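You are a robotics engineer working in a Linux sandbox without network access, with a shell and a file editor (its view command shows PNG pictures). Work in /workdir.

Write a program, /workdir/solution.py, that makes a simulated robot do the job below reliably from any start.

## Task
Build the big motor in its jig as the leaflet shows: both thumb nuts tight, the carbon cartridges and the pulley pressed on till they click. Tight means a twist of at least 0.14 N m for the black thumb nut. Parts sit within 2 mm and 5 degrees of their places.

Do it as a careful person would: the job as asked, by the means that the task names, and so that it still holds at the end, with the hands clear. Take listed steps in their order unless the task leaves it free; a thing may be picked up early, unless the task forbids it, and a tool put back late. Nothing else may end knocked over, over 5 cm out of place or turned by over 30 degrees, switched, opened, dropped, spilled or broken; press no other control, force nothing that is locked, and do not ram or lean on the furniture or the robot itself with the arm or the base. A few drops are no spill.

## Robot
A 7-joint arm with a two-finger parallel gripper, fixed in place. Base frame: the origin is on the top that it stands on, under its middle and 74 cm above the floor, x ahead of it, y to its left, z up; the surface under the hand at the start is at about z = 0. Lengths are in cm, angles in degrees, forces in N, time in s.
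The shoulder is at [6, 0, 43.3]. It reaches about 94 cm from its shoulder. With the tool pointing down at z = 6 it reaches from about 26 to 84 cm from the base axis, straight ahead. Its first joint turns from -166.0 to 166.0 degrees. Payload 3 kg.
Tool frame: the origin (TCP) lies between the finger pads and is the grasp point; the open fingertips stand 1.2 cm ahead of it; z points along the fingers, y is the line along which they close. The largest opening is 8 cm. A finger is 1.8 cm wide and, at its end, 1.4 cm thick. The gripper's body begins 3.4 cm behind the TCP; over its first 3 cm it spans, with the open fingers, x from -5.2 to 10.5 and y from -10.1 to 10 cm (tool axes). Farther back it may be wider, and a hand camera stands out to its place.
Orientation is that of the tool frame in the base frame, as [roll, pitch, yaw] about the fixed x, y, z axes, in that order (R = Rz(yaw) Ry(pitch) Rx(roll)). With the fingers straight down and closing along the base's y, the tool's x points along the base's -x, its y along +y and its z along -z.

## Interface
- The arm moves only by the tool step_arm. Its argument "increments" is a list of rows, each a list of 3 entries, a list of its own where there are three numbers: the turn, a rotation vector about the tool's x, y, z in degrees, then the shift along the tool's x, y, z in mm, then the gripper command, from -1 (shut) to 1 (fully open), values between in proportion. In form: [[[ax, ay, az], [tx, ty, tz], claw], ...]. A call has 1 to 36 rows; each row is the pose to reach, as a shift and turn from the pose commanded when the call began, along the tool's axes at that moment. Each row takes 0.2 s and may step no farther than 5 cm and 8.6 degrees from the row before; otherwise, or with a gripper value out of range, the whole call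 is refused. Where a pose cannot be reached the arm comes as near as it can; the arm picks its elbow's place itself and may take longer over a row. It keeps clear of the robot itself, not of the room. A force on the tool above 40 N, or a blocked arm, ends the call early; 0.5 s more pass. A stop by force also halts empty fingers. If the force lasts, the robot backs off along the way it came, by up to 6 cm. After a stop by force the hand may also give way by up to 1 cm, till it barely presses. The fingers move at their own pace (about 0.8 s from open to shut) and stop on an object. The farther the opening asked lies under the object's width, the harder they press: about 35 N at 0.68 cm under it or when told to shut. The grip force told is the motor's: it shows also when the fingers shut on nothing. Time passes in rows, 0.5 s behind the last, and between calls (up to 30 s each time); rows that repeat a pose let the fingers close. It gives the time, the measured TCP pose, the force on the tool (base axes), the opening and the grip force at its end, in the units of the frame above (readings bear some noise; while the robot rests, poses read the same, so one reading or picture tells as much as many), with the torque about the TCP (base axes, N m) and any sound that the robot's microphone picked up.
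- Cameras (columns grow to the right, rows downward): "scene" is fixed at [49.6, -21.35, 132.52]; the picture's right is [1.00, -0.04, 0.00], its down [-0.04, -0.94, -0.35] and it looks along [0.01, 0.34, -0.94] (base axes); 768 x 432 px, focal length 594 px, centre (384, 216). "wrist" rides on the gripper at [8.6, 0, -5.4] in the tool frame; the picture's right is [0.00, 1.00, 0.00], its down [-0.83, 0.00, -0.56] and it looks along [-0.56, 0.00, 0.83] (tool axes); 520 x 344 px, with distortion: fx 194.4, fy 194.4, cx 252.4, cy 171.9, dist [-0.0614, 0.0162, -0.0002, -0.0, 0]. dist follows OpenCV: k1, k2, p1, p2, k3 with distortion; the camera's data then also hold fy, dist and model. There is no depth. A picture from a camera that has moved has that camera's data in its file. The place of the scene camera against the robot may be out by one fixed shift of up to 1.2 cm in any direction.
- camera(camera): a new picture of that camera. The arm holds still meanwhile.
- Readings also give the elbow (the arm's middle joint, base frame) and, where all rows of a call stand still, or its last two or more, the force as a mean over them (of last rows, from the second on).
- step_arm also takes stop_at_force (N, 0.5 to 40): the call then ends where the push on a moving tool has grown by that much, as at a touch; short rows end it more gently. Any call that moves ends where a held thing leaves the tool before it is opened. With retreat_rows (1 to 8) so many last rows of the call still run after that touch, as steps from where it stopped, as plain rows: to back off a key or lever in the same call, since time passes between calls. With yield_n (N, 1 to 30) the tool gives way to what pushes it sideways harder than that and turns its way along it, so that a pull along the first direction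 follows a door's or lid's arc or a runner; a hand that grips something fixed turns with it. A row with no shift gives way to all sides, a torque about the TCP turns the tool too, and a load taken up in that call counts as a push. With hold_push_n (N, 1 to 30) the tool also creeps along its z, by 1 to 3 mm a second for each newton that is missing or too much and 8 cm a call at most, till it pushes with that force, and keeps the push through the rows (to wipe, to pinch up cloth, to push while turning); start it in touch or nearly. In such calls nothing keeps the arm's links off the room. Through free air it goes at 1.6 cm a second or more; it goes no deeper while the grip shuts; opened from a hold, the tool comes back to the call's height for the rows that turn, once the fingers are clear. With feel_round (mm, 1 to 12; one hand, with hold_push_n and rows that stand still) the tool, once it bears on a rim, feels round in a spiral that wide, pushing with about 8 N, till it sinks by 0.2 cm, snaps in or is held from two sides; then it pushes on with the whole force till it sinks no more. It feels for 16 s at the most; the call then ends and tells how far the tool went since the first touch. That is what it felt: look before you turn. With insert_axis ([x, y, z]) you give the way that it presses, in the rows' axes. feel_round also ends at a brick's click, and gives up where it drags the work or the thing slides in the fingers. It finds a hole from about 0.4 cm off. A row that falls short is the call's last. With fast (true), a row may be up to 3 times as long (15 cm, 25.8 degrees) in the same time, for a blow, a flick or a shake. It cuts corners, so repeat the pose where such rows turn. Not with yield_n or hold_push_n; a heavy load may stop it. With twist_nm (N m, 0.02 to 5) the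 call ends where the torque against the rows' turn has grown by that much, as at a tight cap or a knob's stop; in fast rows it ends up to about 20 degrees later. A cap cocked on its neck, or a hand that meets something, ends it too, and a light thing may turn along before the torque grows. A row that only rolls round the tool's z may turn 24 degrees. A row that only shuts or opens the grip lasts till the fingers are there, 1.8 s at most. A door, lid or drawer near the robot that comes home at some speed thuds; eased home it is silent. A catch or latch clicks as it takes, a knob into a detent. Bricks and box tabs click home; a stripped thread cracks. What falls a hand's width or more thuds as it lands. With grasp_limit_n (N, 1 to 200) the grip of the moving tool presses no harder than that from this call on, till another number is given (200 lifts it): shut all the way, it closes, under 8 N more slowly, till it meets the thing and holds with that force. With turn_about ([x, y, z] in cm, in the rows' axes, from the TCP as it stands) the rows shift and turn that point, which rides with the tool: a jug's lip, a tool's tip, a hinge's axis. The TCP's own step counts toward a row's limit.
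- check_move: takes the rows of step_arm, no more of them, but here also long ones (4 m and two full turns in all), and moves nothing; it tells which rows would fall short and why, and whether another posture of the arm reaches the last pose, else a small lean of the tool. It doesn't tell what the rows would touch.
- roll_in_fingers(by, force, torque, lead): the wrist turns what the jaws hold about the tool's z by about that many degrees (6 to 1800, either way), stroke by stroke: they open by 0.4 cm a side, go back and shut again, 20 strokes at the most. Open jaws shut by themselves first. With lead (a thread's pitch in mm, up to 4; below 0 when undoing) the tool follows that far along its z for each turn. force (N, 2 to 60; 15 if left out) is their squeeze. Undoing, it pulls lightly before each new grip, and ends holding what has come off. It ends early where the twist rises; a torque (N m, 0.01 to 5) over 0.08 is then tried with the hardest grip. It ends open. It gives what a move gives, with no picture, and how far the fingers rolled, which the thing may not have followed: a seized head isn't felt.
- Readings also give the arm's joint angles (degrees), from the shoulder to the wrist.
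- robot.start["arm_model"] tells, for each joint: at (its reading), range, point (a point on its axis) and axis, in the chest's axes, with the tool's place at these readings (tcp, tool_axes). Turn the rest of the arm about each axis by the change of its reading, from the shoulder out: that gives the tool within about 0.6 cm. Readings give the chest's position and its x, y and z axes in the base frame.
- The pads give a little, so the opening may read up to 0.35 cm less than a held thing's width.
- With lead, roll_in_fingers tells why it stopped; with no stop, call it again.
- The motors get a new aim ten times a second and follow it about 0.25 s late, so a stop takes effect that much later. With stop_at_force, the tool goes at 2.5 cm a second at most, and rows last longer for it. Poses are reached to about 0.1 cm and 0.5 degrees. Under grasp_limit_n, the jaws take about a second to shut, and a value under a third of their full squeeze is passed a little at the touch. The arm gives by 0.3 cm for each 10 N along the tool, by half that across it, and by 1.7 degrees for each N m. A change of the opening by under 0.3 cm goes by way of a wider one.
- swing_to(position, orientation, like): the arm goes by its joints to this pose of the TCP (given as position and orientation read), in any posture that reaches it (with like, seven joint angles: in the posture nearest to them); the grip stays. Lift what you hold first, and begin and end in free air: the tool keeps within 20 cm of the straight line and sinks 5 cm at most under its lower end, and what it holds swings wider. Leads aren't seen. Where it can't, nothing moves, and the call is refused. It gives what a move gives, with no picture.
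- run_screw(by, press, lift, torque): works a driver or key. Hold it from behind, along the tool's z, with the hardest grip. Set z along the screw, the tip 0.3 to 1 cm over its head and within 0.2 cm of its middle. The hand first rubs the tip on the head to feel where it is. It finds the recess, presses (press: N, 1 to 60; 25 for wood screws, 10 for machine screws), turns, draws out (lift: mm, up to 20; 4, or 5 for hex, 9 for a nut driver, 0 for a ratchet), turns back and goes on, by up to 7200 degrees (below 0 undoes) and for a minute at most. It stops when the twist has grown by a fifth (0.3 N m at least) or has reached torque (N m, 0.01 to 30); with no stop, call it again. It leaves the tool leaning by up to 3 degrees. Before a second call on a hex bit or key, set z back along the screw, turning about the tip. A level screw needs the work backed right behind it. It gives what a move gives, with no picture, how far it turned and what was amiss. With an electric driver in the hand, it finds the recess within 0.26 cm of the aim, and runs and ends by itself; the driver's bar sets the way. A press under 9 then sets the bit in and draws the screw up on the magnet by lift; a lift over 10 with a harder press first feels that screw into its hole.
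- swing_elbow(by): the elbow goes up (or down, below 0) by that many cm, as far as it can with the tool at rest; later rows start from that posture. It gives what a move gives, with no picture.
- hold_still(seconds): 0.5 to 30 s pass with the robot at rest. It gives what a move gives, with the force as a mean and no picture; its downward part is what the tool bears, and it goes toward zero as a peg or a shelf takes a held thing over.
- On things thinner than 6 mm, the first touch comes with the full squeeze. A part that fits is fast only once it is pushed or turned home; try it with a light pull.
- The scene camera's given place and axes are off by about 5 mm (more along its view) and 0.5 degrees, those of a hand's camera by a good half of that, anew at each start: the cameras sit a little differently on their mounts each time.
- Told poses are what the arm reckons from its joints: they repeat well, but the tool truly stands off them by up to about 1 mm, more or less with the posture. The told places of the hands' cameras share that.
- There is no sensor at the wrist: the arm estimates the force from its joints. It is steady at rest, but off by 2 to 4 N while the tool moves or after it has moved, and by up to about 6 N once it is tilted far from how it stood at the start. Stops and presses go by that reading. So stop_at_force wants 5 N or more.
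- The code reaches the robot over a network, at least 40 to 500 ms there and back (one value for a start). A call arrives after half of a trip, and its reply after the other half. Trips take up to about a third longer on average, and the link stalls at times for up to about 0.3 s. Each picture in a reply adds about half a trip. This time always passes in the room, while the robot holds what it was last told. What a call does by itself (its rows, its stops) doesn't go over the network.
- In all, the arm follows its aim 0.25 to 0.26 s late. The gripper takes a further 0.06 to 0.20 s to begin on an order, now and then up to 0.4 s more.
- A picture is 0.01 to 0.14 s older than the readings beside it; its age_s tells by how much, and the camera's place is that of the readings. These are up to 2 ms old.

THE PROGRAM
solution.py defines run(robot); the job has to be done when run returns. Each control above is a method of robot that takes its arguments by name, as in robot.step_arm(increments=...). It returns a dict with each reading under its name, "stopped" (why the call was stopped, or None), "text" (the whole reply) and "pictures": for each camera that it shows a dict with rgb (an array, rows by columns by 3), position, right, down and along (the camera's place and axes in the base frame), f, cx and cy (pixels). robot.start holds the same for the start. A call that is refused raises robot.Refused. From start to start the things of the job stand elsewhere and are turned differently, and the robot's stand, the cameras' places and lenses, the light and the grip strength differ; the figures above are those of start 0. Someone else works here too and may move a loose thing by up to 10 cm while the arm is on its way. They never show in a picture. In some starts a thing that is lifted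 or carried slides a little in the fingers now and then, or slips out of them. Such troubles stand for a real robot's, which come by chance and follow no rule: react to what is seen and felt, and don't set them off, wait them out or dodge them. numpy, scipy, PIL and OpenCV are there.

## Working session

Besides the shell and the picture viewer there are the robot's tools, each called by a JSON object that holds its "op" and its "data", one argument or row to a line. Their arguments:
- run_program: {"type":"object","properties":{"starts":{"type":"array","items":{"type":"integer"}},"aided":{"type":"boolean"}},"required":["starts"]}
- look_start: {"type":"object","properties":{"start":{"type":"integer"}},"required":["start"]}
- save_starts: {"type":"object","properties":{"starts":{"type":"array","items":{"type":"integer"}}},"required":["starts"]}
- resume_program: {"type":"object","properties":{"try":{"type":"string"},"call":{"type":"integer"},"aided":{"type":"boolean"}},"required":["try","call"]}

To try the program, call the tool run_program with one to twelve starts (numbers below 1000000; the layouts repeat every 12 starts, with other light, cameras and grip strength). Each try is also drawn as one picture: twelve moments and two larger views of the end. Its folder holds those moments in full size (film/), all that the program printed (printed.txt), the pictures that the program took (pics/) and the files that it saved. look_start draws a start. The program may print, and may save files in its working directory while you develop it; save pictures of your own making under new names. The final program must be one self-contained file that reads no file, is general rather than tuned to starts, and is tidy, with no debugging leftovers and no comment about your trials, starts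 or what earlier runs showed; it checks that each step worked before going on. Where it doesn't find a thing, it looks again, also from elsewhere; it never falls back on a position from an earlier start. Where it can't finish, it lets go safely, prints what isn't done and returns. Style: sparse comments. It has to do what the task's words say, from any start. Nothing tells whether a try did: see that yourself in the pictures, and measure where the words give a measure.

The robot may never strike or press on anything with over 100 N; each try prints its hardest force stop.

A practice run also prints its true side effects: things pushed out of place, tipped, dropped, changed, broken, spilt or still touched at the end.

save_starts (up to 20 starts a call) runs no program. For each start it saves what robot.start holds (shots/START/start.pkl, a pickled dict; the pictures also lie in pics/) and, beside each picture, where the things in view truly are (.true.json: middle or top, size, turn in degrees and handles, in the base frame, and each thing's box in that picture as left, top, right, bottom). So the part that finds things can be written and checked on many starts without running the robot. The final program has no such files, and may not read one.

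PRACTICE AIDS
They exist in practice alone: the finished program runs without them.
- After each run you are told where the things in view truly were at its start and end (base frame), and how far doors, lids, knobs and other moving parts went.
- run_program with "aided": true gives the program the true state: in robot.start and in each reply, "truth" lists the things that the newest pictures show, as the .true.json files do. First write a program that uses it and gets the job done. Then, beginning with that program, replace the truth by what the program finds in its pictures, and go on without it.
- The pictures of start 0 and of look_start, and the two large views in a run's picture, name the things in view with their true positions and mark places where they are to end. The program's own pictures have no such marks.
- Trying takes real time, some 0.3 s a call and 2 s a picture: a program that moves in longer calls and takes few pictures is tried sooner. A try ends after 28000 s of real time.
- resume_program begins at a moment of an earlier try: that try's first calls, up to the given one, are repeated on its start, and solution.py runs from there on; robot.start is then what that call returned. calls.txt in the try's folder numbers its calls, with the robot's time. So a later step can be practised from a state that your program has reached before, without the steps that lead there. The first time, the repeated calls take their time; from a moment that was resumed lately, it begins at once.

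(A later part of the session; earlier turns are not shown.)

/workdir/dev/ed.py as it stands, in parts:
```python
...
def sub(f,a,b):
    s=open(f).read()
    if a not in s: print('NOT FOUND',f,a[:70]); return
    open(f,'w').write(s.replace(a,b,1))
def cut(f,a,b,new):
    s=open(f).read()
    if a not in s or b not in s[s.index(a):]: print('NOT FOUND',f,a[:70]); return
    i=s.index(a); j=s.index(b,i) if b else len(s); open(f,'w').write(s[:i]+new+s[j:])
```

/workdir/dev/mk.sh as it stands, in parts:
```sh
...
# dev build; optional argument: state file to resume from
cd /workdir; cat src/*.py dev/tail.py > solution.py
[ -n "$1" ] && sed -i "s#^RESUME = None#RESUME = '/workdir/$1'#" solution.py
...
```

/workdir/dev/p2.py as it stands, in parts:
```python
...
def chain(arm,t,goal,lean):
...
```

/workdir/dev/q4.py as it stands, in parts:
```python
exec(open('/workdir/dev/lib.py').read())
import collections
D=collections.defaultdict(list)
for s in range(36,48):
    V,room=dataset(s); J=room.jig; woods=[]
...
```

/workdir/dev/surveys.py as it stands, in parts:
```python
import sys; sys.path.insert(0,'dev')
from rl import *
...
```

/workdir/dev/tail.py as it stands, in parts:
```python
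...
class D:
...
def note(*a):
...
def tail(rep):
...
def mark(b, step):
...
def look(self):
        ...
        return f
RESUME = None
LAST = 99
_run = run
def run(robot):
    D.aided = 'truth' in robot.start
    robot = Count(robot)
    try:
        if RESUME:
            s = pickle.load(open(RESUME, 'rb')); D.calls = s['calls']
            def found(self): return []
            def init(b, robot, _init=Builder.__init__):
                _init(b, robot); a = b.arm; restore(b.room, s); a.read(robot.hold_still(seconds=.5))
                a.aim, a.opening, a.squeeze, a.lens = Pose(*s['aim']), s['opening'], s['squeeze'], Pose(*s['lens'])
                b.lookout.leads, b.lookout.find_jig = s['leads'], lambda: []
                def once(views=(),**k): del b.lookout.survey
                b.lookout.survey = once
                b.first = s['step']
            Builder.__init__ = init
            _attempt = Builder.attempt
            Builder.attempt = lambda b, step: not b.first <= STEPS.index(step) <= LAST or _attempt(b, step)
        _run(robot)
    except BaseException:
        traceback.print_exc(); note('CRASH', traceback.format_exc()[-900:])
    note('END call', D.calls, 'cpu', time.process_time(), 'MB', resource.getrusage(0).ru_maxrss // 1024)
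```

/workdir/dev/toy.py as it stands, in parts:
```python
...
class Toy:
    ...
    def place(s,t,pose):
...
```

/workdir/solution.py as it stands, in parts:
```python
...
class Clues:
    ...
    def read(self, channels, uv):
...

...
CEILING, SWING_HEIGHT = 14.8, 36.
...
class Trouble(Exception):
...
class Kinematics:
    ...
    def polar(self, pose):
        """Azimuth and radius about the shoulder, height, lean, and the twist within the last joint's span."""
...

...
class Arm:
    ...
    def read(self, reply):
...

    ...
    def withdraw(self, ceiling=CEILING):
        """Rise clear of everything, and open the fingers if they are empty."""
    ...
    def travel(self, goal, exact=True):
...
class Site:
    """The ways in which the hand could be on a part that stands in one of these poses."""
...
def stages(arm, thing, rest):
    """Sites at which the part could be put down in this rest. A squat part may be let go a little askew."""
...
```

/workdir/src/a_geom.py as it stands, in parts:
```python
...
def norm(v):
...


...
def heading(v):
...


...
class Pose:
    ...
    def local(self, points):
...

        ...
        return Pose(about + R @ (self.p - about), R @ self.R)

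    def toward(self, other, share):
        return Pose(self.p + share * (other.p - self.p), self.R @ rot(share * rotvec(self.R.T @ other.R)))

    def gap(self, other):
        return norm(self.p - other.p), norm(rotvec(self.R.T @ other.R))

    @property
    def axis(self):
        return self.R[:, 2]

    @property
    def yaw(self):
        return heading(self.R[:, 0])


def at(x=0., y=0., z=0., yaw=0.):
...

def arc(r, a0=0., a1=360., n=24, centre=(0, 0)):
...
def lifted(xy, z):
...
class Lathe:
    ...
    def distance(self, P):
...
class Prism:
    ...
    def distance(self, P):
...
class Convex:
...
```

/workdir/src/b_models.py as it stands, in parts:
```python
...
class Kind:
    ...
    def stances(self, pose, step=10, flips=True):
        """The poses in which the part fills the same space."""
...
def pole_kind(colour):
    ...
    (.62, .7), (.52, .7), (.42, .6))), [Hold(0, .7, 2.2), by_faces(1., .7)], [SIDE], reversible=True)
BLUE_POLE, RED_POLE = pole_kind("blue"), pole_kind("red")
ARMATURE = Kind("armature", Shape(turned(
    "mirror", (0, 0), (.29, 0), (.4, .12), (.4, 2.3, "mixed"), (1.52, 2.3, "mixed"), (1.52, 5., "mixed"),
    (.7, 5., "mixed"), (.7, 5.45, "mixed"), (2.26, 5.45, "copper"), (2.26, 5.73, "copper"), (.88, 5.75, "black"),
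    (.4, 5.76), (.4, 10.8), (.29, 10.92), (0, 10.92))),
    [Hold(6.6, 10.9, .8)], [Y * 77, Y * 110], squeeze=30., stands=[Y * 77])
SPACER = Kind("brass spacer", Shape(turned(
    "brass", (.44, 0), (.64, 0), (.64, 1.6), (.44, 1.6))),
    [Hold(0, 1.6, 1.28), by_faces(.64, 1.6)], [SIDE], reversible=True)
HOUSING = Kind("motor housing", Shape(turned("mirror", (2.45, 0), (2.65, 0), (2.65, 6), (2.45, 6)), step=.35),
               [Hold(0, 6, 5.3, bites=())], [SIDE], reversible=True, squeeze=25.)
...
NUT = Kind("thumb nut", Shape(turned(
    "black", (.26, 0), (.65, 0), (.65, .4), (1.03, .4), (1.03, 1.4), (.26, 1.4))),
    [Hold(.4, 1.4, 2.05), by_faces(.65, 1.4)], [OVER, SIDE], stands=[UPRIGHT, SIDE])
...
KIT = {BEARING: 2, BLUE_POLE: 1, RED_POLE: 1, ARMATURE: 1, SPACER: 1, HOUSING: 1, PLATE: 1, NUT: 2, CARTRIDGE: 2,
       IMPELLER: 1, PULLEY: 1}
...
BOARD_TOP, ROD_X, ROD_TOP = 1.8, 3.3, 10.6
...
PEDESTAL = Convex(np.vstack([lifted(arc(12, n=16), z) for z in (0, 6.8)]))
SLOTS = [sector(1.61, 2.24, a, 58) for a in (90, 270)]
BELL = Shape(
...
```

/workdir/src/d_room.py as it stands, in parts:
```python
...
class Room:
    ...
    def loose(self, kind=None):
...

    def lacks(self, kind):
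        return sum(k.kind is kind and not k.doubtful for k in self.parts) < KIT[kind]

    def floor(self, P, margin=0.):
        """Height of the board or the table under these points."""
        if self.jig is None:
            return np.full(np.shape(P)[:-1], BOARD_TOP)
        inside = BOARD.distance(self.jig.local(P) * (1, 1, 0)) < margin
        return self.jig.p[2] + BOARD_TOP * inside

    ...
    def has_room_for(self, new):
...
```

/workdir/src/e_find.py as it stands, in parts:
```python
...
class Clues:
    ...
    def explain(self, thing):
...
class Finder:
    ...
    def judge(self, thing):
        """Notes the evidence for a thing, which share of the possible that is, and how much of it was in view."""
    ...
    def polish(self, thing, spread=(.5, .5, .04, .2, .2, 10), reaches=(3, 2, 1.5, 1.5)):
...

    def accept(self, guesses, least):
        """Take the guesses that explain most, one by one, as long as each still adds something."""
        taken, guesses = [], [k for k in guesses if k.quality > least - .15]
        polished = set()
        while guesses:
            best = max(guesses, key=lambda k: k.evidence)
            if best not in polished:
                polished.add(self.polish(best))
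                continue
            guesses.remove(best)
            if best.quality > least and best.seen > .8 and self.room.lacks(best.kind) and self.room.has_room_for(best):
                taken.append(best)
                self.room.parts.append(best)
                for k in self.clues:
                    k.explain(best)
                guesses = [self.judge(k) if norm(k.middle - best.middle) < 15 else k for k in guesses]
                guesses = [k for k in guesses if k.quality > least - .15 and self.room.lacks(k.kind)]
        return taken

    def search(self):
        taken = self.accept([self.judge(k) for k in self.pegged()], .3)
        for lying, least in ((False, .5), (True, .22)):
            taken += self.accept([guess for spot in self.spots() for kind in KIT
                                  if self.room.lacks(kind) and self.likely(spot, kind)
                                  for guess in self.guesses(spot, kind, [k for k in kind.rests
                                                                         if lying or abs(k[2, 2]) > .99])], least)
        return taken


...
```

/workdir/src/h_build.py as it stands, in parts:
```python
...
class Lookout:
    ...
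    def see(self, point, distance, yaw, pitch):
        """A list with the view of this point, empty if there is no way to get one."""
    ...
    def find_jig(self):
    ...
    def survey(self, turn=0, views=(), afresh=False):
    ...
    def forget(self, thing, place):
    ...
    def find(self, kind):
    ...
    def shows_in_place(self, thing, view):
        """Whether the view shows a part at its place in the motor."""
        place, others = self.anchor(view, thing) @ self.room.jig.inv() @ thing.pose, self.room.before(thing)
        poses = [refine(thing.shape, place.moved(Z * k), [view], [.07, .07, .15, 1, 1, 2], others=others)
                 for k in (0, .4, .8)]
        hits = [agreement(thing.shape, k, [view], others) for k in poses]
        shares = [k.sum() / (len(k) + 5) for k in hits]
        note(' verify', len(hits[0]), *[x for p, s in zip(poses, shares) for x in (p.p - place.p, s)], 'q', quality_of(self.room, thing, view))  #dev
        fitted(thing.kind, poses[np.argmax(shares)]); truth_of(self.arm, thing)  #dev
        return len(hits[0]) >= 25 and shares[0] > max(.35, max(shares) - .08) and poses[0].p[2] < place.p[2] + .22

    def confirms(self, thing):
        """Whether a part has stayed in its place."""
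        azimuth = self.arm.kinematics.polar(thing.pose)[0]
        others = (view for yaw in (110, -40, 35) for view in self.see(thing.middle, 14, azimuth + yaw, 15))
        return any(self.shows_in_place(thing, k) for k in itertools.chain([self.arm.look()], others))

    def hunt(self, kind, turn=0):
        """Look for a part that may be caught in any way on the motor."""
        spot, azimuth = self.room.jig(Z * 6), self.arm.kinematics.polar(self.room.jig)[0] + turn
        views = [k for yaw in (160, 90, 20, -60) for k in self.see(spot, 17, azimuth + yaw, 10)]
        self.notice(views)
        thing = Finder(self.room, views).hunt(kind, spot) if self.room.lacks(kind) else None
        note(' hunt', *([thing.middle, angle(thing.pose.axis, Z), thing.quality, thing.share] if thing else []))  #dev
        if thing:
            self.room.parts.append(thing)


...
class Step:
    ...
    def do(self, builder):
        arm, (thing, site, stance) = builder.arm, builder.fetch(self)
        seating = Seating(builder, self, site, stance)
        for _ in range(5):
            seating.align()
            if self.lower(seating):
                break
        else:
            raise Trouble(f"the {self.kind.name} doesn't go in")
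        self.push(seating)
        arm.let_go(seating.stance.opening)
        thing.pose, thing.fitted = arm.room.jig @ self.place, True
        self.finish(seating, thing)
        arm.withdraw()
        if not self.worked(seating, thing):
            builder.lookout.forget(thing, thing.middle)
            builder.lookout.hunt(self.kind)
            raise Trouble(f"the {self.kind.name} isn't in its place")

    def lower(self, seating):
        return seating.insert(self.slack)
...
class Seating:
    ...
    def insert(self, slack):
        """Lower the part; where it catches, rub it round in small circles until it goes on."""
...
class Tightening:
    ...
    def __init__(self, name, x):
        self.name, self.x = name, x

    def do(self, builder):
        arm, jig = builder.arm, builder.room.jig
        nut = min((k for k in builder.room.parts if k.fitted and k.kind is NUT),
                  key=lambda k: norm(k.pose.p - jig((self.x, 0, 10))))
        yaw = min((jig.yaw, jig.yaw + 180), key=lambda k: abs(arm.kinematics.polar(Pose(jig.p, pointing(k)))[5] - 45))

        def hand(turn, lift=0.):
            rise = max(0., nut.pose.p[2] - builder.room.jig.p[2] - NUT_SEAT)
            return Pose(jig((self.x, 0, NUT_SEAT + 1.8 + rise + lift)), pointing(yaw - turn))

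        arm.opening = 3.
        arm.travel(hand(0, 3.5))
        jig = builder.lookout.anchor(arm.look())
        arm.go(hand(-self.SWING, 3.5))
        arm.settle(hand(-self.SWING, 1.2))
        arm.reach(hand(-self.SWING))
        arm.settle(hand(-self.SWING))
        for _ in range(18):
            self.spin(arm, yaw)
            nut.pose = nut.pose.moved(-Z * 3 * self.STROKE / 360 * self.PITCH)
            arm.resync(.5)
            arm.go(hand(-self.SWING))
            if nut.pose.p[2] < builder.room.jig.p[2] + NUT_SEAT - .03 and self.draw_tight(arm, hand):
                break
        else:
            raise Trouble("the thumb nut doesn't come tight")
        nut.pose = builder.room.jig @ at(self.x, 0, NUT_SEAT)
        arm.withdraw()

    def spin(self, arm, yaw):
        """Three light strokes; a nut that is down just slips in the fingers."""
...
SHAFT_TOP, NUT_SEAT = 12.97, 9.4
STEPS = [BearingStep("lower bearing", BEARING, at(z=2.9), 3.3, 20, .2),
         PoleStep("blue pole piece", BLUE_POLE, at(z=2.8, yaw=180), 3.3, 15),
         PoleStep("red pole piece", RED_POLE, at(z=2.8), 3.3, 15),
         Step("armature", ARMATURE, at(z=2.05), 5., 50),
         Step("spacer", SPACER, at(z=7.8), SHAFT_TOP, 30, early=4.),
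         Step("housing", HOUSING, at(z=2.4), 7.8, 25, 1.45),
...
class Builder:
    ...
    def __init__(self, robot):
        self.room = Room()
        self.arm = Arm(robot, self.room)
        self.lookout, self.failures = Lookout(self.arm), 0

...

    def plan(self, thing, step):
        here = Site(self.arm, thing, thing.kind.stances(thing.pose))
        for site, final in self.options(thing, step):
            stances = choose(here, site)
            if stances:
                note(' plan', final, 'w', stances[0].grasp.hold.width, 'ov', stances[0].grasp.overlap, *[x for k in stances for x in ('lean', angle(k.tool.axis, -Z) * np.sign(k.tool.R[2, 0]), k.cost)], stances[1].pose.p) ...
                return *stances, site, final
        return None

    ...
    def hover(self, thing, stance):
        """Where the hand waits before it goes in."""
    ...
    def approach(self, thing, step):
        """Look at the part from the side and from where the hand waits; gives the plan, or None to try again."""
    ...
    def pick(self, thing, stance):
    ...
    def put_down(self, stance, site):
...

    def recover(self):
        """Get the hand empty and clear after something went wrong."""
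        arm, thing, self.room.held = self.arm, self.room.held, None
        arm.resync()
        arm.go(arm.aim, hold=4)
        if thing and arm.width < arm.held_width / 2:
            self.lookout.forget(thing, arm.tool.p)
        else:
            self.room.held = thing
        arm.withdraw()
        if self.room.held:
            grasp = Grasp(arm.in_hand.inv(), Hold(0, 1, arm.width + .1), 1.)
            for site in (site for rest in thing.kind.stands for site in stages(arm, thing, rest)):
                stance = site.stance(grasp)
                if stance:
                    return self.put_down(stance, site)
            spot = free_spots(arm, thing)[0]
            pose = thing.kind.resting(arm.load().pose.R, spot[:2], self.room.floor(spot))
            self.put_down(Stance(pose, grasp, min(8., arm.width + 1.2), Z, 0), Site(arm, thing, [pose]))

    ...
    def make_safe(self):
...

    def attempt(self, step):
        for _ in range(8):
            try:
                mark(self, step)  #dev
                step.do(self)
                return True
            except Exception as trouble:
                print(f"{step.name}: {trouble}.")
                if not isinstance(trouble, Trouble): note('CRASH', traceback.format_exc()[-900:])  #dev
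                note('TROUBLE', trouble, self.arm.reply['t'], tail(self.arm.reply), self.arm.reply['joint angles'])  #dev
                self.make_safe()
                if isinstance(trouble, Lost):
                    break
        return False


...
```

```bash
cd /workdir; sed -n 73,140p runs/033_start101/log.txt | cut -c1-190; ls runs/033_start101
```

```text
STEP 3 armature call 149 t 270.90 cpu 44.52 MB 262 [8, 27, 21, 130, -22, 26, 46] #35
 exam [-0.01 0.03 -0.05] tilt 0.11 q 0.70 h 0.84 0.83 204 last [0.00 -0.00 0.00] #36
 plan True w 0.80 ov 1.79 lean 12.05 1.15 lean 12.00 0.64 [51.01 25.52 2.03] #36
  study 0.82 0.71 0.82 0.71 False 2 #37
 exam [-0.02 0.01 0.02] tilt 0.09 q 0.69 h 0.82 0.82 204 last [-0.00 0.00 0.00] #37
 grip [-0.00 -0.04 -0.03] 0.77 0.80 [-3.50 -0.20 0.80] #37
   HEARD thud 293.70 #37
   STOPPED heard: thud | stopped in row 13: the held thing left the tool; the commanded pose is now the measured one #37
TROUBLE the armature slipped out of the fingers 293.70 heard: thud | stopped in row 13: the held thing left the tool; the commanded pose is now the measured one [-2.2, 24.4, 33.6, 126.0, -32
STEP 3 armature call 163 t 299.40 cpu 46.84 MB 262 [-2, 24, 34, 126, -32, 46, -25] #37
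 found armature [44.51 24.22 3.98] 76.97 0.32 #39
 exam [-0.35 -0.23 0.01] tilt 76.98 q 0.20 h 0.46 0.48 275 last [-0.02 0.00 0.00] #40
  study 0.44 0.38 0.46 0.43 False 28 #41
 exam [0.24 0.23 0.00] tilt 76.99 q 0.30 h 0.44 0.44 255 last [0.00 0.03 0.00] #41
  study 0.41 0.37 0.45 0.44 True 28 #42
 exam [0.13 -0.03 -0.08] tilt 76.85 q 0.37 h 0.41 0.42 280 last [-0.01 -0.03 -0.00] #42
 weak 0.41 0.37 #42
  study 0.42 0.37 0.46 0.37 False 2 #51
 exam [-0.12 0.62 0.08] tilt 77.03 q 0.39 h 0.42 0.43 279 last [-0.01 0.03 0.00] #51
  study 0.41 0.43 0.42 0.43 False 28 #52
 exam [0.20 -0.52 -0.01] tilt 77.08 q 0.41 h 0.41 0.41 274 last [0.00 -0.03 -0.00] #52
  study 0.39 0.34 0.66 0.75 True 28 #53
 exam [0.33 0.23 -0.61] tilt 64.43 q 0.50 h 0.66 0.81 189 last [0.00 0.00 0.00] #53
 plan True w 0.80 ov 1.27 lean 18.21 4.31 lean 66.00 7.48 [51.01 25.52 2.03] #53
  study 0.36 0.42 0.66 0.91 True 28 #54
 exam [0.01 -0.06 -0.00] tilt 64.29 q 0.50 h 0.66 0.81 170 last [0.02 -0.06 0.00] #54
 grip [0.03 0.04 0.01] 0.74 0.80 [-1.90 -1.50 1.70] #54
 inhand 1.12 0.41 [0.02 -0.01 0.03] [-0.00 -0.14 -0.04] w 0.74 #55
 anchor [0.01 -0.04 0.02] -0.04 #55
 inhand 1.15 0.45 [0.01 -0.01 -0.01] [0.00 0.02 0.09] w 0.74 #56
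 anchor [0.02 -0.02 0.05] -0.07 #56
  stop 0.01 [-5.40 -2.10 0.70] #56
 inhand 1.15 0.43 [0.00 -0.00 -0.00] [-0.00 -0.03 -0.05] w 0.74 #57
 anchor [0.00 -0.01 0.02] -0.01 #57
  down? 0.02 0.20 #57
 verify 162 [-0.01 -0.04 0.00] 0.72 [-0.02 -0.04 0.23] 0.70 [-0.07 -0.09 0.69] 0.55 q [0.10 0.89] #58
STEP 4 spacer call 237 t 438.40 cpu 79.85 MB 281 [22, 55, 28, 86, -50, 111, -14] #58
 exam [-0.04 0.02 0.01] tilt 0.00 q 0.71 h 0.57 0.54 52 last [-0.01 0.00 0.00] #59
 plan True w 1.28 ov 0.76 lean 0.00 1.36 lean 0.00 1.82 [51.01 25.52 7.78] #59
  study 0.60 0.58 0.62 0.61 False 2 #60
 exam [0.04 0.08 0.00] tilt 0.01 q 0.72 h 0.60 0.64 69 last [0.01 0.01 0.00] #60
 grip [0.04 -0.00 -0.04] 1.22 1.28 [-1.90 -0.50 0.60] #60
 inhand 1.18 0.81 [-0.06 0.01 0.00] [0.06 -3.71 0.02] w 1.22 #61
 anchor [0.01 -0.03 -0.01] -0.23 #61
 shaft [0.00 0.01 0.00] #61
  stop -0.06 [-3.70 -0.70 1.50] #61
 inhand 1.03 0.60 [-0.03 0.01 -0.01] [0.05 0.11 0.03] w 1.22 #62
 anchor [-0.02 -0.00 -0.02] -0.23 #62
  down? -0.06 0.20 #62
 verify 46 [-0.02 0.04 0.01] 0.53 [0.01 -0.01 0.38] 0.50 [0.02 -0.01 0.83] 0.43 q [0.46 0.28] #63
STEP 5 housing call 260 t 479.60 cpu 83.61 MB 281 [-15, 34, 42, 128, -41, 37, 8] #63
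 exam [0.08 0.02 -0.05] tilt 0.24 q 0.57 h 0.63 0.63 279 last [-0.00 0.00 -0.00] #64
 plan True w 5.30 ov 1.20 lean -0.24 0.01 lean 0.00 1.83 [51.01 25.52 3.83] #64
  study 0.65 0.63 0.64 0.62 False 2 #65
 exam [-0.01 0.02 0.02] tilt 0.23 q 0.58 h 0.65 0.69 281 last [-0.01 0.02 -0.01] #65
 grip [-0.01 0.02 -0.05] 5.18 5.30 [-3.00 -2.10 0.50] #65
 inhand 1.09 0.60 [-0.05 0.02 0.30] [0.08 0.19 0.01] w 5.17 #66
 anchor [-0.02 -0.04 0.01] -0.07 #66
 inhand 1.09 0.52 [0.01 0.00 0.56] [-0.07 0.17 0.00] w 5.17 #67
 anchor [-0.02 0.02 -0.01] -0.17 #67
  stop 0.16 [-3.30 -1.70 3.30] #67
 inhand 1.09 0.47 [-0.00 -0.00 0.01] [0.05 0.31 -0.01] w 5.17 #68
 anchor [-0.03 -0.01 -0.01] -0.14 #68
  down? 0.16 0.20 #68
 verify 199 [-0.00 0.01 0.07] 0.29 [0.13 0.04 0.37] 0.33 [0.02 0.01 0.83] 0.36 q [0.06 0.18] #69
 verify 219 [-0.02 -0.01 0.05] 0.40 [-0.00 -0.05 0.37] 0.38 [0.03 -0.09 0.85] 0.38 q [0.11 0.17] #70
STEP 6 end plate call 290 t 534.80 cpu 91.86 MB 281 [-13, 38, 43, 129, -74, 40, -51] #70
 exam [0.00 -0.00 -0.03] tilt 0.21 q 0.86 h 0.78 0.78 425 last [0.00 -0.00 0.00] #71
calls.txt
film
film.png
log.txt
moves.txt
pics
printed.txt
rec.pkl
solution.py
state117.pkl
state149.pkl
state163.pkl
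state237.pkl
state260.pkl
state290.pkl
state317.pkl
state344.pkl
state369.pkl
state396.pkl
state423.pkl
state448.pkl
state46.pkl
state473.pkl
state85.pkl
```

```bash
cd /workdir; cp -r src /tmp/src_033; head -30 src/a_geom.py; grep -n "STEP 5" -A60 runs/033_start96/log.txt | grep -v "study\|anchor\|inhand" | cut -c1-150 | head -70
```

```text
"""Builds the big motor in its jig.

The wrist camera finds the jig and the parts by fitting models of them to its pictures. Each part is gripped so that
it can go into its place, turned over on the table first where that is needed, aligned by sight, lowered by feel and
checked. Lengths are in cm, angles in degrees, forces in N.
"""
import contextlib
import functools
import itertools
import math

import cv2
import numpy as np
from scipy.spatial import ConvexHull
from scipy.spatial.distance import cdist
from scipy.spatial.transform import Rotation

X, Y, Z = np.eye(3)


# ---------------------------------------------------------------- geometry

def unit(v):
    v = np.asarray(v, float)
    return v / np.maximum(np.linalg.norm(v, axis=-1, keepdims=True), 1e-12)


def norm(v):
    return float(np.linalg.norm(v))

112:STEP 5 housing call 221 t 419.20 cpu 92.93 MB 266 [-8, 26, 38, 138, -56, 31, -54] #51
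114- exam [0.22 -0.15 0.38] tilt 95.83 q 0.30 h 0.45 0.44 258 last [-0.00 0.00 0.00] #52
116- exam [6.01 -1.16 -0.37] tilt 83.81 q 0.26 h 0.37 0.15 174 last [-0.01 -0.00 0.00] #53
117-  swung [12.30 29.60 73.80 155.60 -70.90 46.40 -13.70] [88.8, -12.9, 2.7, 144.3, 1.1, 48.8, -45.8] (0.04848691399424872, 0.3097632928997806)  #54
118- found motor housing [6.38 27.53 2.61] 90.01 0.36 #55
120- exam [-3.28 -4.46 0.00] tilt 90.00 q 0.37 h 0.15 0.15 261 last [-0.00 0.00 0.00] #56
121- found motor housing [6.60 25.04 2.61] 90.00 0.47 #58
123- exam [0.33 -0.18 -0.08] tilt 83.00 q 0.43 h 0.71 0.71 217 last [0.00 -0.01 0.00] #59
125- exam [2.99 3.66 0.06] tilt 90.02 q 0.38 h 0.28 0.33 276 last [-0.00 -0.00 -0.00] #60
126- gone motor housing [6.93 25.53 2.58] 0.05 0.81 #61
127- found motor housing [6.42 20.93 2.61] 90.00 0.39 #61
129- exam [-1.90 3.11 -2.64] tilt 0.02 q 0.36 h 0.21 0.21 198 last [-0.00 0.00 0.00] #62
130- found motor housing [6.01 35.33 2.61] 90.00 0.33 #64
132- exam [0.04 3.19 0.00] tilt 90.00 q 0.31 h 0.18 0.17 172 last [0.00 -0.00 0.00] #65
133- found motor housing [6.14 28.11 2.61] 90.00 0.34 #67
135- exam [-2.47 0.47 0.00] tilt 90.00 q 0.43 h 0.29 0.30 144 last [-0.00 0.00 0.00] #68
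137- exam [-0.26 -0.51 0.25] tilt 88.31 q 0.39 h 0.23 0.19 122 last [-0.00 -0.01 0.00] #69
138- found motor housing [6.58 25.65 2.61] 90.00 0.43 #71
140- exam [0.30 -0.32 -0.30] tilt 79.15 q 0.32 h 0.66 0.66 258 last [0.00 -0.01 0.00] #72
142- exam [-0.11 -0.41 0.57] tilt 79.12 q 0.32 h 0.49 0.28 251 last [-0.01 0.00 0.00] #73
144- exam [0.00 -0.01 0.03] tilt 79.12 q 0.24 h 0.39 0.13 194 last [0.00 0.00 -0.00] #74
145- found motor housing [6.10 25.92 2.61] 90.00 0.43 #76
147- exam [-3.14 -1.70 0.00] tilt 90.01 q 0.38 h 0.21 0.21 244 last [-0.00 0.00 0.00] #77
148- found motor housing [23.92 13.90 2.61] 90.00 0.38 #79
150- exam [0.11 0.06 0.00] tilt 90.00 q 0.40 h 0.29 0.29 138 last [-0.00 0.00 0.00] #80
152- exam [-1.31 0.00 0.01] tilt 89.99 q 0.30 h 0.22 0.19 254 last [-0.00 0.01 0.00] #81
153- found motor housing [4.24 32.78 2.61] 90.00 0.42 #83
155- exam [-1.66 4.56 0.00] tilt 90.00 q 0.36 h 0.24 0.24 161 last [0.00 -0.00 0.00] #84
156- found motor housing [6.47 25.17 2.61] 90.01 0.45 #86
158- exam [-3.26 3.63 0.01] tilt 90.00 q 0.45 h 0.24 0.24 166 last [-0.00 -0.00 0.00] #87
159- found motor housing [6.12 25.84 2.61] 90.00 0.44 #89
161- exam [3.56 2.81 0.00] tilt 90.00 q 0.50 h 0.28 0.27 139 last [0.00 0.00 0.00] #90
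162- gone motor housing [6.61 25.56 2.61] 0.10 0.93 #91
163- found motor housing [20.20 10.78 2.61] 90.00 0.36 #91
164-TROUBLE the motor housing couldn't be picked up 649.40  [72.3, 21.4, 9.6, 156.2, 6.7, 27.0, -171.1] #91
165:STEP 5 housing call 353 t 658.00 cpu 148.04 MB 266 [70, 6, 13, 160, 9, 39, -172] #91
167- exam [-5.19 5.33 -0.00] tilt 90.01 q 0.37 h 0.23 0.23 238 last [0.01 0.00 -0.00] #92
168- found motor housing [10.09 11.28 2.98] 0.01 0.50 #94
170- exam [1.02 1.62 -0.02] tilt 5.00 q 0.40 h 0.53 0.53 157 last [-0.00 0.00 -0.00] #95
172- exam [1.67 0.26 -0.08] tilt 0.07 q 0.37 h 0.29 0.15 199 last [-0.00 0.02 0.00] #96
173- found motor housing [8.33 14.85 2.98] 0.01 0.51 #98
175- exam [0.08 0.08 -0.05] tilt 0.02 q 0.36 h 0.33 0.33 185 last [0.00 -0.00 -0.00] #99
177- exam [-1.25 -1.76 2.69] tilt 90.00 q 0.24 h 0.21 0.24 150 last [0.01 -0.00 0.00] #100
178- found motor housing [6.50 14.72 2.63] 89.99 0.50 #102
180- exam [6.63 2.38 0.02] tilt 89.97 q 0.28 h 0.18 0.18 204 last [-0.00 0.00 0.01] #103
181- found motor housing [2.73 16.43 2.62] 90.00 0.50 #105
183- exam [-0.50 6.51 -0.01] tilt 90.00 q 0.42 h 0.19 0.19 158 last [-0.00 -0.00 0.00] #106
184- found motor housing [21.74 13.93 2.62] 89.99 0.31 #108
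186- exam [5.40 -2.39 -0.00] tilt 90.00 q 0.40 h 0.15 0.15 146 last [0.00 0.01 0.00] #109
187- found motor housing [8.65 14.19 2.61] 90.00 0.42 #111
189- exam [-0.29 5.03 0.01] tilt 89.99 q 0.32 h 0.13 0.13 134 last [0.00 -0.00 0.00] #112
190- found motor housing [4.39 34.70 2.62] 89.99 0.45 #114
191- gone motor housing [4.39 34.70 2.62] -0.02 1.00 #115
192- found motor housing [5.76 26.71 2.61] 90.00 0.39 #115
194- exam [0.54 -0.02 -0.00] tilt 90.00 q 0.44 h 0.21 0.21 254 last [-0.00 0.00 -0.00] #116
195- found motor housing [24.23 13.52 2.61] 90.00 0.35 #118
197- exam [-1.10 0.07 -2.65] tilt 0.01 q 0.41 h 0.18 0.19 283 last [0.00 -0.00 0.00] #119
198- found motor housing [4.26 32.74 2.61] 90.00 0.41 #121
200- exam [-6.60 5.12 0.00] tilt 90.00 q 0.37 h 0.17 0.17 138 last [0.00 0.00 -0.00] #122
201- found motor housing [6.51 25.16 2.61] 90.02 0.46 #124
203- exam [-0.19 0.30 0.00] tilt 90.00 q 0.50 h 0.38 0.38 121 last [0.00 -0.01 -0.00] #125
205- exam [-0.01 0.02 0.00] tilt 90.01 q 0.30 h 0.23 0.12 183 last [-0.01 0.01 0.00] #126
206-TROUBLE the motor housing couldn't be picked up 844.90  [50.5, 15.4, 18.0, 157.8, 24.7, 28.9, -162.2] #126
207:STEP 5 housing call 462 t 852.20 cpu 192.50 MB 266 [50, 7, 19, 160, 25, 36, -161] #126
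208- found motor housing [6.11 25.52 2.61] 90.00 0.50 #128
210- exam [-2.94 3.13 0.00] tilt 90.00 q 0.51 h 0.32 0.33 143 last [0.01 0.01 -0.00] #129
211- gone motor housing [6.44 25.69 2.61] 0.12 0.87 #130
212- found motor housing [5.41 26.70 2.61] 90.00 0.30 #130
214- exam [0.90 5.19 -0.00] tilt 90.00 q 0.43 h 0.31 0.31 150 last [-0.00 -0.00 0.00] #131
216- exam [-0.01 -6.28 0.00] tilt 90.00 q 0.33 h 0.16 0.07 182 last [-0.00 0.00 -0.00] #132
```

```bash
cd /workdir; awk '/^STEP 5/{c++} c>=3 && !/^STEP 6/{print} /^STEP 6/{exit}' runs/033_start96/log.txt | grep -v "study\|anchor\|inhand" | cut -c1-150 | tail -32; head -16 runs/033_start96/log.txt | cut -c1-120; grep -n "housing" runs/033_start96/log.txt | head -5
```

```text
 exam [0.90 5.19 -0.00] tilt 90.00 q 0.43 h 0.31 0.31 150 last [-0.00 -0.00 0.00] #131
 exam [-0.01 -6.28 0.00] tilt 90.00 q 0.33 h 0.16 0.07 182 last [-0.00 0.00 -0.00] #132
 found motor housing [6.59 25.38 2.61] 90.00 0.48 #134
 exam [-3.10 3.35 0.01] tilt 90.00 q 0.53 h 0.24 0.26 164 last [0.02 0.00 0.00] #135
 exam [0.03 0.00 -0.01] tilt 90.00 q 0.30 h 0.17 0.12 263 last [-0.00 0.01 -0.00] #136
 found motor housing [6.31 25.09 2.61] 90.00 0.48 #138
 gone motor housing [6.31 25.09 2.61] 0.10 1.00 #139
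 found motor housing [7.20 23.56 2.61] 90.01 0.40 #139
 exam [-1.59 6.66 -0.01] tilt 90.00 q 0.37 h 0.28 0.28 189 last [0.00 -0.00 -0.00] #140
 gone motor housing [5.61 24.22 2.61] 0.06 0.92 #141
 found motor housing [24.23 11.13 2.61] 90.00 0.37 #141
 exam [-3.55 1.69 -0.01] tilt 90.00 q 0.19 h 0.29 0.28 249 last [0.01 -0.00 0.00] #142
 exam [-0.21 -3.47 -2.63] tilt 0.07 q 0.27 h 0.27 0.38 287 last [-0.00 -0.01 -0.00] #143
 exam [0.48 0.11 0.12] tilt 0.18 q 0.24 h 0.25 0.06 216 last [0.01 0.00 -0.00] #144
 found motor housing [19.61 6.36 2.96] 0.01 0.40 #146
 exam [0.75 -1.53 2.67] tilt 90.07 q 0.32 h 0.32 0.32 244 last [-0.00 0.00 0.00] #147
 exam [0.51 2.45 -2.73] tilt 0.02 q 0.23 h 0.35 0.35 263 last [-0.01 -0.00 0.01] #148
 exam [0.92 -1.63 -0.02] tilt 0.18 q 0.29 h 0.33 0.30 232 last [0.01 -0.01 -0.01] #149
 weak 0.33 0.29 #149
 gone motor housing [21.79 5.64 2.88] 0.08 2.00 #157
 found motor housing [4.21 34.81 2.61] 90.00 0.34 #157
 exam [2.34 0.41 0.01] tilt 90.09 q 0.34 h 0.44 0.44 253 last [0.00 0.00 0.00] #158
 exam [2.62 -5.02 -0.01] tilt 89.99 q 0.29 h 0.12 0.11 274 last [-0.01 -0.00 0.00] #159
 found motor housing [21.77 40.13 4.75] 0.02 0.36 #161
 exam [-0.18 -0.15 0.01] tilt 0.13 q 0.30 h 0.77 0.77 282 last [-0.00 0.00 -0.00] #162
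 exam [-0.01 -0.01 -0.00] tilt 0.16 q 0.36 h 0.76 0.75 251 last [-0.00 -0.00 -0.00] #163
 plan True w 5.30 ov 1.20 lean -0.16 0.01 lean 0.00 1.84 [46.01 25.48 3.81] #163
 exam [0.03 0.06 0.02] tilt 0.17 q 0.35 h 0.69 0.72 289 last [0.01 0.04 -0.00] #164
 grip [-0.02 -0.00 -0.02] 5.23 5.30 [1.20 -0.30 0.80] #164
  stop -0.02 [-1.70 -0.60 -0.60] #166
  down? -0.06 0.20 #167
 verify 175 [0.03 0.03 -0.10] 0.79 [-0.00 -0.03 0.30] 0.55 [0.00 -0.06 0.64] 0.43 q [0.29 0.19] #168
jig [46.01 25.48 -0.04] 0.11 0.69 [8.77 -0.15 -5.59] #7
 found ball bearing [33.45 20.93 2.94] 0.03 0.75 #15
 found ball bearing [58.61 20.96 2.93] 0.01 0.75 #15
 found end plate [33.23 37.34 2.55] 0.05 0.76 #15
 found red pole piece [25.62 30.27 3.90] 0.01 0.68 #15
 found pulley [84.32 19.52 0.67] 0.00 0.65 #15
 found impeller [64.38 45.71 2.69] 0.01 0.65 #15
 found thumb nut [68.25 15.10 0.67] 180.00 0.60 #15
 found thumb nut [56.67 45.79 2.48] 180.00 0.69 #15
 found carbon cartridge [66.58 41.28 3.28] 0.01 0.74 #15
 found blue pole piece [48.77 17.92 3.89] 0.09 0.68 #15
 found carbon cartridge [56.47 28.01 3.29] 0.02 0.80 #15
 found brass spacer [25.54 17.96 2.56] 0.01 0.64 #15
 found motor housing [4.10 34.68 2.61] 90.00 0.37 #15
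 found armature [42.17 44.25 7.26] 0.11 0.47 #15
STEP 0 lower bearing call 46 t 65.70 cpu 58.14 MB 262 [63, 16, 9, 142, -13, 42, -7] #15
14: found motor housing [4.10 34.68 2.61] 90.00 0.37 #15
112:STEP 5 housing call 221 t 419.20 cpu 92.93 MB 266 [-8, 26, 38, 138, -56, 31, -54] #51
118: found motor housing [6.38 27.53 2.61] 90.01 0.36 #55
121: found motor housing [6.60 25.04 2.61] 90.00 0.47 #58
126: gone motor housing [6.93 25.53 2.58] 0.05 0.81 #61
```

```bash
cd /workdir; cat > /tmp/e1.py <<'EOF'
import sys; sys.path.insert(0,'dev')
from ed import *
f='src/d_room.py'
sub(f,'''    @property
    def doubtful(self):
        return self.misses > 1
''','''    @property
    def doubtful(self):
        return self.misses > 1

    @property
    def shadowy(self):
        """The housing has no colour of its own, so without clear edges it may be a mere shadow."""
        return self.kind is HOUSING and self.share < .38
''')
sub(f,'''    def floor(self, P, margin=0.):''','''    def on_motor(self, thing):
        return MOTOR.distance(self.jig.local(thing.pose(thing.shape.cloud))).min() < 0

    def floor(self, P, margin=0.):''')
f='src/b_models.py'
sub(f,'''SLOTS = [sector''','''MOTOR = Convex(np.vstack([lifted(arc(2.9, n=16), z) for z in (BOARD_TOP, 20)]))
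SLOTS = [sector''')
f='src/e_find.py'
cut(f,'    def accept(self, guesses, least):','    def search(self):','''    def accept(self, guesses, least):
        """Take the guesses that explain most, one by one, as long as each still adds something."""
        room, taken, polished = self.room, [], set()
        guesses = [k for k in guesses if k.quality > least - .15]
        while guesses:
            best = max(guesses, key=lambda k: k.evidence * (.3 if k in polished and k.shadowy else 1))
            if best not in polished:
                polished.add(self.polish(best))
                continue
            guesses.remove(best)
            if (best.quality > least and best.seen > .8 and room.lacks(best.kind) and room.has_room_for(best)
                    and not (best.shadowy and room.loose(best.kind))):
                best.misses = 2 * best.shadowy
                taken.append(best)
                room.add(best)
                for k in self.clues:
                    k.explain(best)
                guesses = [self.judge(k) if norm(k.middle - best.middle) < 15 else k for k in guesses]
                guesses = [k for k in guesses if k.quality > least - .15 and room.lacks(k.kind)]
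        return taken

''')
f='src/d_room.py'
sub(f,'''    def lacks(self, kind):''','''    def add(self, new):
        shadows = [k for k in self.loose(new.kind) if k.shadowy and k.doubtful]
        self.parts = [k for k in self.parts if k not in shadows] + [new]

    def lacks(self, kind):''')
EOF
python3 /tmp/e1.py; sed -i 's/^import functools/import functools/' src/a_geom.py; (time python3 dev/surveys.py 033_start96 033_start97 033_start98 033_start99 033_start100 033_start101) > /tmp/s1.txt 2>&1 & (time python3 dev/surveys.py 033_start102 033_start103 033_start104 033_start105 033_start106 033_start107) > /tmp/s2.txt 2>&1; wait; cat /tmp/s1.txt /tmp/s2.txt
```

```text
t96 14 140s bear 0.75/0.68 bear 0.75/0.64 plat 0.76/0.66 red 0.68/0.65 pull 0.65/0.57 impe 0.65/0.45 nut 0.60/0.43 nut 0.69/0.40 cart 0.74/0.64 blue 0.68/0.82 cart 0.80/0.72 spac 0.64/0.59 hous 0.31/0.52 NEW[21.40 40.08 4.77] arma 0.47/0.70
t97 14 57s bear 0.77/0.61 bear 0.66/0.50 plat 0.76/0.58 arma 0.73/0.71 impe 0.74/0.61 pull 0.86/0.62 nut 0.60/0.36 cart 0.85/0.66 cart 0.77/0.61 nut 0.66/0.32 spac 0.59/0.63 hous 0.49/0.44 red 0.70/0.76 blue 0.44/0.45
t98 14 39s bear 0.81/0.64 bear 0.76/0.66 plat 0.83/0.71 arma 0.66/0.74 impe 0.72/0.65 red 0.76/0.68 pull 0.61/0.63 cart 0.80/0.72 nut 0.85/0.67 cart 0.74/0.78 blue 0.70/0.81 spac 0.68/0.77 hous 0.39/0.68 nut 0.40/0.70
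t99 14 33s bear 0.84/0.65 bear 0.73/0.68 plat 0.80/0.78 red 0.72/0.77 arma 0.72/0.79 pull 0.88/0.75 impe 0.71/0.67 blue 0.76/0.84 nut 0.65/0.29 cart 0.76/0.75 cart 0.78/0.71 nut 0.67/0.42 spac 0.56/0.70 hous 0.42/0.71
100 14 23s bear 0.83/0.63 bear 0.75/0.75 plat 0.79/0.74 arma 0.68/0.79 hous 0.54/0.69 impe 0.71/0.67 red 0.76/0.79 blue 0.78/0.86 pull 0.87/0.74 nut 0.82/0.72 cart 0.76/0.73 cart 0.86/0.77 nut 0.60/0.72 spac 0.73/0.59
101 14 26s bear 0.88/0.70 bear 0.73/0.66 plat 0.81/0.70 hous 0.62/0.56 red 0.76/0.78 arma 0.52/0.79 impe 0.71/0.60 blue 0.76/0.81 nut 0.67/0.23 nut 0.80/0.72 pull 0.82/0.74 cart 0.84/0.73 spac 0.74/0.58 cart 0.67/0.73

real	5m0.283s
user	5m18.731s
sys	0m1.477s
102 14 46s bear 0.79/0.47 bear 0.70/0.55 plat 0.75/0.61 arma 0.71/0.73 pull 0.85/0.65 nut 0.66/0.34 red 0.58/0.67 impe 0.62/0.52 cart 0.79/0.69 nut 0.53/0.39 cart 0.70/0.52 spac 0.73/0.41 hous 0.52/0.53 blue 0.81/0.74
103 14 38s bear 0.80/0.58 bear 0.77/0.55 plat 0.72/0.68 arma 0.72/0.69 impe 0.75/0.68 blue 0.79/0.71 pull 0.68/0.74 nut 0.70/0.41 nut 0.66/0.35 red 0.60/0.75 cart 0.68/0.66 cart 0.82/0.67 spac 0.71/0.42 hous 0.38/0.54
104 14 38s bear 0.73/0.53 bear 0.65/0.59 plat 0.85/0.64 hous 0.59/0.47 impe 0.78/0.74 arma 0.73/0.48 blue 0.81/0.83 pull 0.69/0.47 cart 0.79/0.71 spac 0.69/0.45 cart 0.76/0.50 nut 0.71/0.28 nut 0.58/0.27 red 0.53/0.26
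105 14 32s bear 0.86/0.60 bear 0.79/0.64 plat 0.68/0.50 arma 0.75/0.75 impe 0.79/0.75 pull 0.89/0.67 red 0.82/0.84 blue 0.77/0.74 nut 0.56/0.34 cart 0.77/0.68 nut 0.88/0.68 cart 0.82/0.71 spac 0.69/0.49 hous 0.45/0.63
106 14 25s bear 0.78/0.69 bear 0.76/0.67 plat 0.84/0.64 impe 0.77/0.76 hous 0.52/0.55 red 0.81/0.79 arma 0.73/0.71 pull 0.84/0.60 blue 0.76/0.70 nut 0.56/0.31 cart 0.81/0.66 nut 0.57/0.34 spac 0.75/0.65 cart 0.57/0.71
107 14 44s bear 0.84/0.58 bear 0.82/0.57 plat 0.80/0.70 blue 0.76/0.73 pull 0.81/0.68 impe 0.73/0.66 red 0.74/0.79 nut 0.57/0.35 cart 0.80/0.70 cart 0.81/0.72 nut 0.51/0.63 spac 0.68/0.47 arma 0.48/0.50 hous 0.45/0.68

real	3m55.013s
user	3m44.102s
sys	0m1.211s
```

```bash
cd /workdir; cat > /tmp/e2.py <<'EOF'
import sys; sys.path.insert(0,'dev')
from ed import *
f='src/h_build.py'
sub(f,'''        return len(hits[0]) >= 25 and shares[0] > max(.35, max(shares) - .08) and poses[0].p[2] < place.p[2] + .22
''','''        count, least = (50, .46) if thing.shape.height > 4 else (25, .35)
        return len(hits[0]) >= count and shares[0] > max(least, max(shares) - .08) and poses[0].p[2] < place.p[2] + .22
''')
cut(f,'    def confirms(self, thing):','    def hunt(self','''    def confirms(self, thing):
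        """Whether a part has stayed in its place."""
        yaws = self.arm.kinematics.polar(thing.pose)[0] + np.array([110, -40, 35])
        if thing.kind in POLES:
            yaws = heading(self.room.jig.p - thing.middle) + np.array([55, -55, 90, -90])
        others = (view for yaw in yaws for view in self.see(thing.middle, 14, yaw, 15))
        return any(self.shows_in_place(thing, k) for k in itertools.chain([self.arm.look()], others))

''')
sub(f,'''            raise Trouble(f"the {self.kind.name} isn't in its place")
''','''            raise Trouble(f"the {self.kind.name} isn't in its place")
        return thing
''')
sub(f,'''        self.name, self.x = name, x
''','''        self.name, self.kind, self.x = name, NUT, x
''')
sub(f,'''        nut.pose = builder.room.jig @ at(self.x, 0, NUT_SEAT)
        arm.withdraw()
''','''        nut.pose = builder.room.jig @ at(self.x, 0, NUT_SEAT)
        arm.withdraw()
        return nut
''')
cut(f,'''        self.lookout, self.failures = Lookout(self.arm), 0''','    def plan(self','''        self.lookout, self.done, self.failures = Lookout(self.arm), {}, 0

    @property
    def to_do(self):
        return [k for k in STEPS if k not in self.done]

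    def options(self, thing, step):
        """Where the part could be taken next, the most welcome first, and whether that is its place in the motor.
        Without a step it is only to be put aside."""
        arm, upright = self.arm, [k for k in thing.kind.stands if k[2, 2] > .9]
        if step:
            yield step.site(arm, thing, True), True
        for rest in upright if thing.moves < 4 or not step else []:
            yield from ((k, False) for k in stages(arm, thing, rest))
        if step:
            yield step.site(arm, thing, False), True
        others = [k for k in thing.kind.rests if not any(np.allclose(k, stand) for stand in thing.kind.stands)]
        for rest in thing.kind.stands[len(upright):] + [k for k in others[::-1] if k[2, 2] < .9]:
            yield from ((k, False) for k in stages(arm, thing, rest))

''')
sub(f,'''        here = Site(self.arm, thing, thing.kind.stances(thing.pose))
''','''        on_axis = norm((thing.middle - self.room.jig.p)[:2]) < .6
        here = Site(self.arm, thing, thing.kind.stances(thing.pose), upward=on_axis)
''')
sub(f,'''    def recover(self):''','''    def put_aside(self, thing, plan):
        begin, end, site, _ = plan
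        self.pick(thing, begin)
        self.put_down(end, site)

    def clear_motor(self):
        """Put aside the parts that lie loose on the motor, the last to be fitted first; tells whether there were any."""
        things = [k for kind in list(KIT)[::-1] for k in self.room.loose(kind) if self.room.on_motor(k)]
        for thing in things:
            for _ in range(3):
                if thing in self.room.parts and self.room.on_motor(thing):
                    plan = self.approach(thing, None)
                    self.failures = 0 if plan else self.failures + 1
                    if plan:
                        self.put_aside(thing, plan)
        return bool(things)

    def take_off(self, step):
        thing = self.done[step]
        plan = self.plan(thing, None)
        if not plan:
            raise Trouble(f"the {thing.kind.name} can't be taken off")
        self.arm.opening = plan[0].opening
        self.arm.travel(self.hover(thing, plan[0]))
        self.done.pop(step).fitted = False
        self.put_aside(thing, plan)

    def check_poles(self):
        """Until the housing is on, a knock can tip a pole piece. It is then fitted anew, as is what stands over it."""
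        poles = {step: thing for step, thing in self.done.items() if step.kind in POLES}
        if poles and any(k.kind is HOUSING for k in self.to_do):
            self.lookout.find(self.to_do[0].kind)
            for step, pole in poles.items():
                if not (self.lookout.confirms(pole) or self.clear_motor() and self.lookout.confirms(pole)):
                    print(f"The {step.name} isn't in its place any more.")
                    for above in [k for k in self.done if k.kind in (ARMATURE, SPACER)][::-1]:
                        self.take_off(above)
                    self.lookout.forget(self.done.pop(step), pole.middle)
                    self.lookout.hunt(step.kind)

    def recover(self):''')
s=open(f).read(); i=s.index('    def attempt(self, step):')
open(f,'w').write(s[:i]+'''    def build(self):
        """Work through the steps; one that goes wrong is tried again, eight times at most."""
        setbacks, shaken = collections.Counter(), False
        shaken = SHAKEN  #dev
        while self.to_do:
            step = self.to_do[0]
            try:
                mark(self, step)  #dev
                shaken = shaken or audit_wanted(self, step)  #dev
                if shaken:
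                    self.check_poles()
                    step, shaken = self.to_do[0], False
                self.done[step] = step.do(self)
            except Exception as trouble:
                print(f"{step.name}: {trouble}.")
                if not isinstance(trouble, Trouble): note('CRASH', traceback.format_exc()[-900:])  #dev
                note('TROUBLE', trouble, self.arm.reply['t'], tail(self.arm.reply), self.arm.reply['joint angles'])  #dev
                self.make_safe()
                setbacks[step], shaken = setbacks[step] + 1, True
                if setbacks[step] == 8 or isinstance(trouble, Lost):
                    return


def run(robot):
    builder = Builder(robot)
    try:
        builder.lookout.survey(views=builder.lookout.find_jig())
        builder.build()
        builder.arm.withdraw(CEILING + 12)
    except (Trouble, robot.Refused) as trouble:
        print(f"Stopped: {trouble}.")
        builder.make_safe()
    print("Not done: " + ", ".join(k.name for k in builder.to_do) if builder.to_do else "The motor is built.")
''')
sub('src/a_geom.py','import contextlib\n','import collections\nimport contextlib\n')
sub('src/b_models.py','BLUE_POLE, RED_POLE = pole_kind("blue"), pole_kind("red")','POLES = BLUE_POLE, RED_POLE = pole_kind("blue"), pole_kind("red")')
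f='dev/tail.py'
cut(f,"                b.first = s['step']","        _run(robot)","""                used = []
                for k in STEPS[:s['step']]:
                    c = [t for t in b.room.parts if t.fitted and t.kind is k.kind]
                    b.done[k] = min(c, key=lambda t: norm(t.pose.p - (b.room.jig @ k.place).p)) if hasattr(k, 'place') else c[0]
            Builder.__init__ = init
        del STEPS[LAST + 1:]
""")
sub(f,"RESUME = None","""SHAKEN = False
AUDIT = False
def audit_wanted(b, step):
    import os
    if not AUDIT or step.kind is not HOUSING or getattr(D, 'audited', False): return False
    D.audited = True
    n = int(os.getcwd().split('start')[-1].split('/')[0]) if 'start' in os.getcwd() else 1
    if n % 4 == 0:
        real, kind = b.lookout.confirms, POLES[n // 4 % 2]
        def doubt(thing):
            ok = real(thing)
            if thing.kind is kind: del b.lookout.confirms; return False
            return ok
        b.lookout.confirms = doubt
    return True
RESUME = None""")
EOF
python3 /tmp/e2.py; tail -32 dev/tail.py | cut -c1-170; dev/mk.sh runs/033_start101/state163.pkl 6; sed -i 's/^SHAKEN = False/SHAKEN = True/' solution.py; python3 -m py_compile solution.py
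```

```text
        def doubt(thing):
            ok = real(thing)
            if thing.kind is kind: del b.lookout.confirms; return False
            return ok
        b.lookout.confirms = doubt
    return True
RESUME = None
LAST = 99
_run = run
def run(robot):
    D.aided = 'truth' in robot.start
    robot = Count(robot)
    try:
        if RESUME:
            s = pickle.load(open(RESUME, 'rb')); D.calls = s['calls']
            def found(self): return []
            def init(b, robot, _init=Builder.__init__):
                _init(b, robot); a = b.arm; restore(b.room, s); a.read(robot.hold_still(seconds=.5))
                a.aim, a.opening, a.squeeze, a.lens = Pose(*s['aim']), s['opening'], s['squeeze'], Pose(*s['lens'])
                b.lookout.leads, b.lookout.find_jig = s['leads'], lambda: []
                def once(views=(),**k): del b.lookout.survey
                b.lookout.survey = once
                used = []
                for k in STEPS[:s['step']]:
                    c = [t for t in b.room.parts if t.fitted and t.kind is k.kind]
                    b.done[k] = min(c, key=lambda t: norm(t.pose.p - (b.room.jig @ k.place).p)) if hasattr(k, 'place') else c[0]
            Builder.__init__ = init
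        del STEPS[LAST + 1:]
        _run(robot)
    except BaseException:
        traceback.print_exc(); note('CRASH', traceback.format_exc()[-900:])
    note('END call', D.calls, 'cpu', time.process_time(), 'MB', resource.getrusage(0).ru_maxrss // 1024)
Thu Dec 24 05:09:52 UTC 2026
```

{"op": "resume_program", "data": {
  "try": "033_start101",
  "call": 163
}}

```text
start 101: the program ran to its end; ended at 756 s after 218 calls; force stops 0; side effects: none; picture: runs/034_start101/film.png
truly, at the start (base frame, cm): red pole piece middle [23.4, 25.8, 3.9], turned 45.0 degrees; blue pole piece middle [43.4, 39.1, 3.9], turned 117.0 degrees; ball bearing middle [38.5, 21.0, 3.0], turned 0.0 degrees; ball bearing middle [63.5, 21.0, 3.0], turned 0.0 degrees; armature middle [27.0, 16.9, 7.3], turned 72.0 degrees; steel motor housing middle [21.9, 37.0, 4.8], turned 98.0 degrees; brass spacer middle [51.9, 19.3, 2.6], turned 164.0 degrees; motor end plate middle [73.0, 30.4, 2.5], turned -93.0 degrees; white impeller middle [86.9, 20.5, 2.7], turned -168.0 degrees; black thumb nut middle [56.5, 39.9, 2.5], turned 61.0 degrees; black thumb nut middle [56.2, 34.5, 2.5], turned -4.0 degrees; carbon cartridge middle [49.2, 44.8, 3.3], turned 46.0 degrees; carbon cartridge middle [47.4, 37.2, 3.3], turned 138.0 degrees; brass pulley middle [56.2, 16.8, 2.5], turned 71.0 degrees; motor end bell middle [51.0, 25.5, 6.2], turned 0.0 degrees; big motor board middle [51.0, 32.5, 2.6], turned 0.0 degrees
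truly, at the end (base frame, cm): ball bearing middle [63.5, 21.0, 3.0], turned 0.0 degrees; armature middle [51.1, 25.5, 7.5], turned 119.0 degrees; steel motor housing middle [51.0, 25.5, 5.4], turned 48.0 degrees; brass spacer middle [51.1, 25.5, 8.6], turned 163.0 degrees; motor end plate middle [51.1, 25.5, 9.1], turned -180.0 degrees; white impeller middle [86.9, 20.5, 2.7], turned -168.0 degrees; black thumb nut middle [56.5, 39.9, 2.5], turned 61.0 degrees; black thumb nut middle [56.2, 34.5, 2.5], turned -4.0 degrees; carbon cartridge middle [49.2, 44.8, 3.3], turned 46.0 degrees; carbon cartridge middle [47.4, 37.2, 3.3], turned 138.0 degrees; brass pulley middle [56.2, 16.8, 2.5], turned 71.0 degrees; motor end bell middle [51.0, 25.5, 6.2], turned 0.0 degrees; big motor board middle [51.0, 32.5, 2.6], turned 0.0 degrees; leaflet middle [41.4, 60.3, 13.3], turned 1.0 degrees
The blue pole piece isn't in its place any more.
The motor is built.
```

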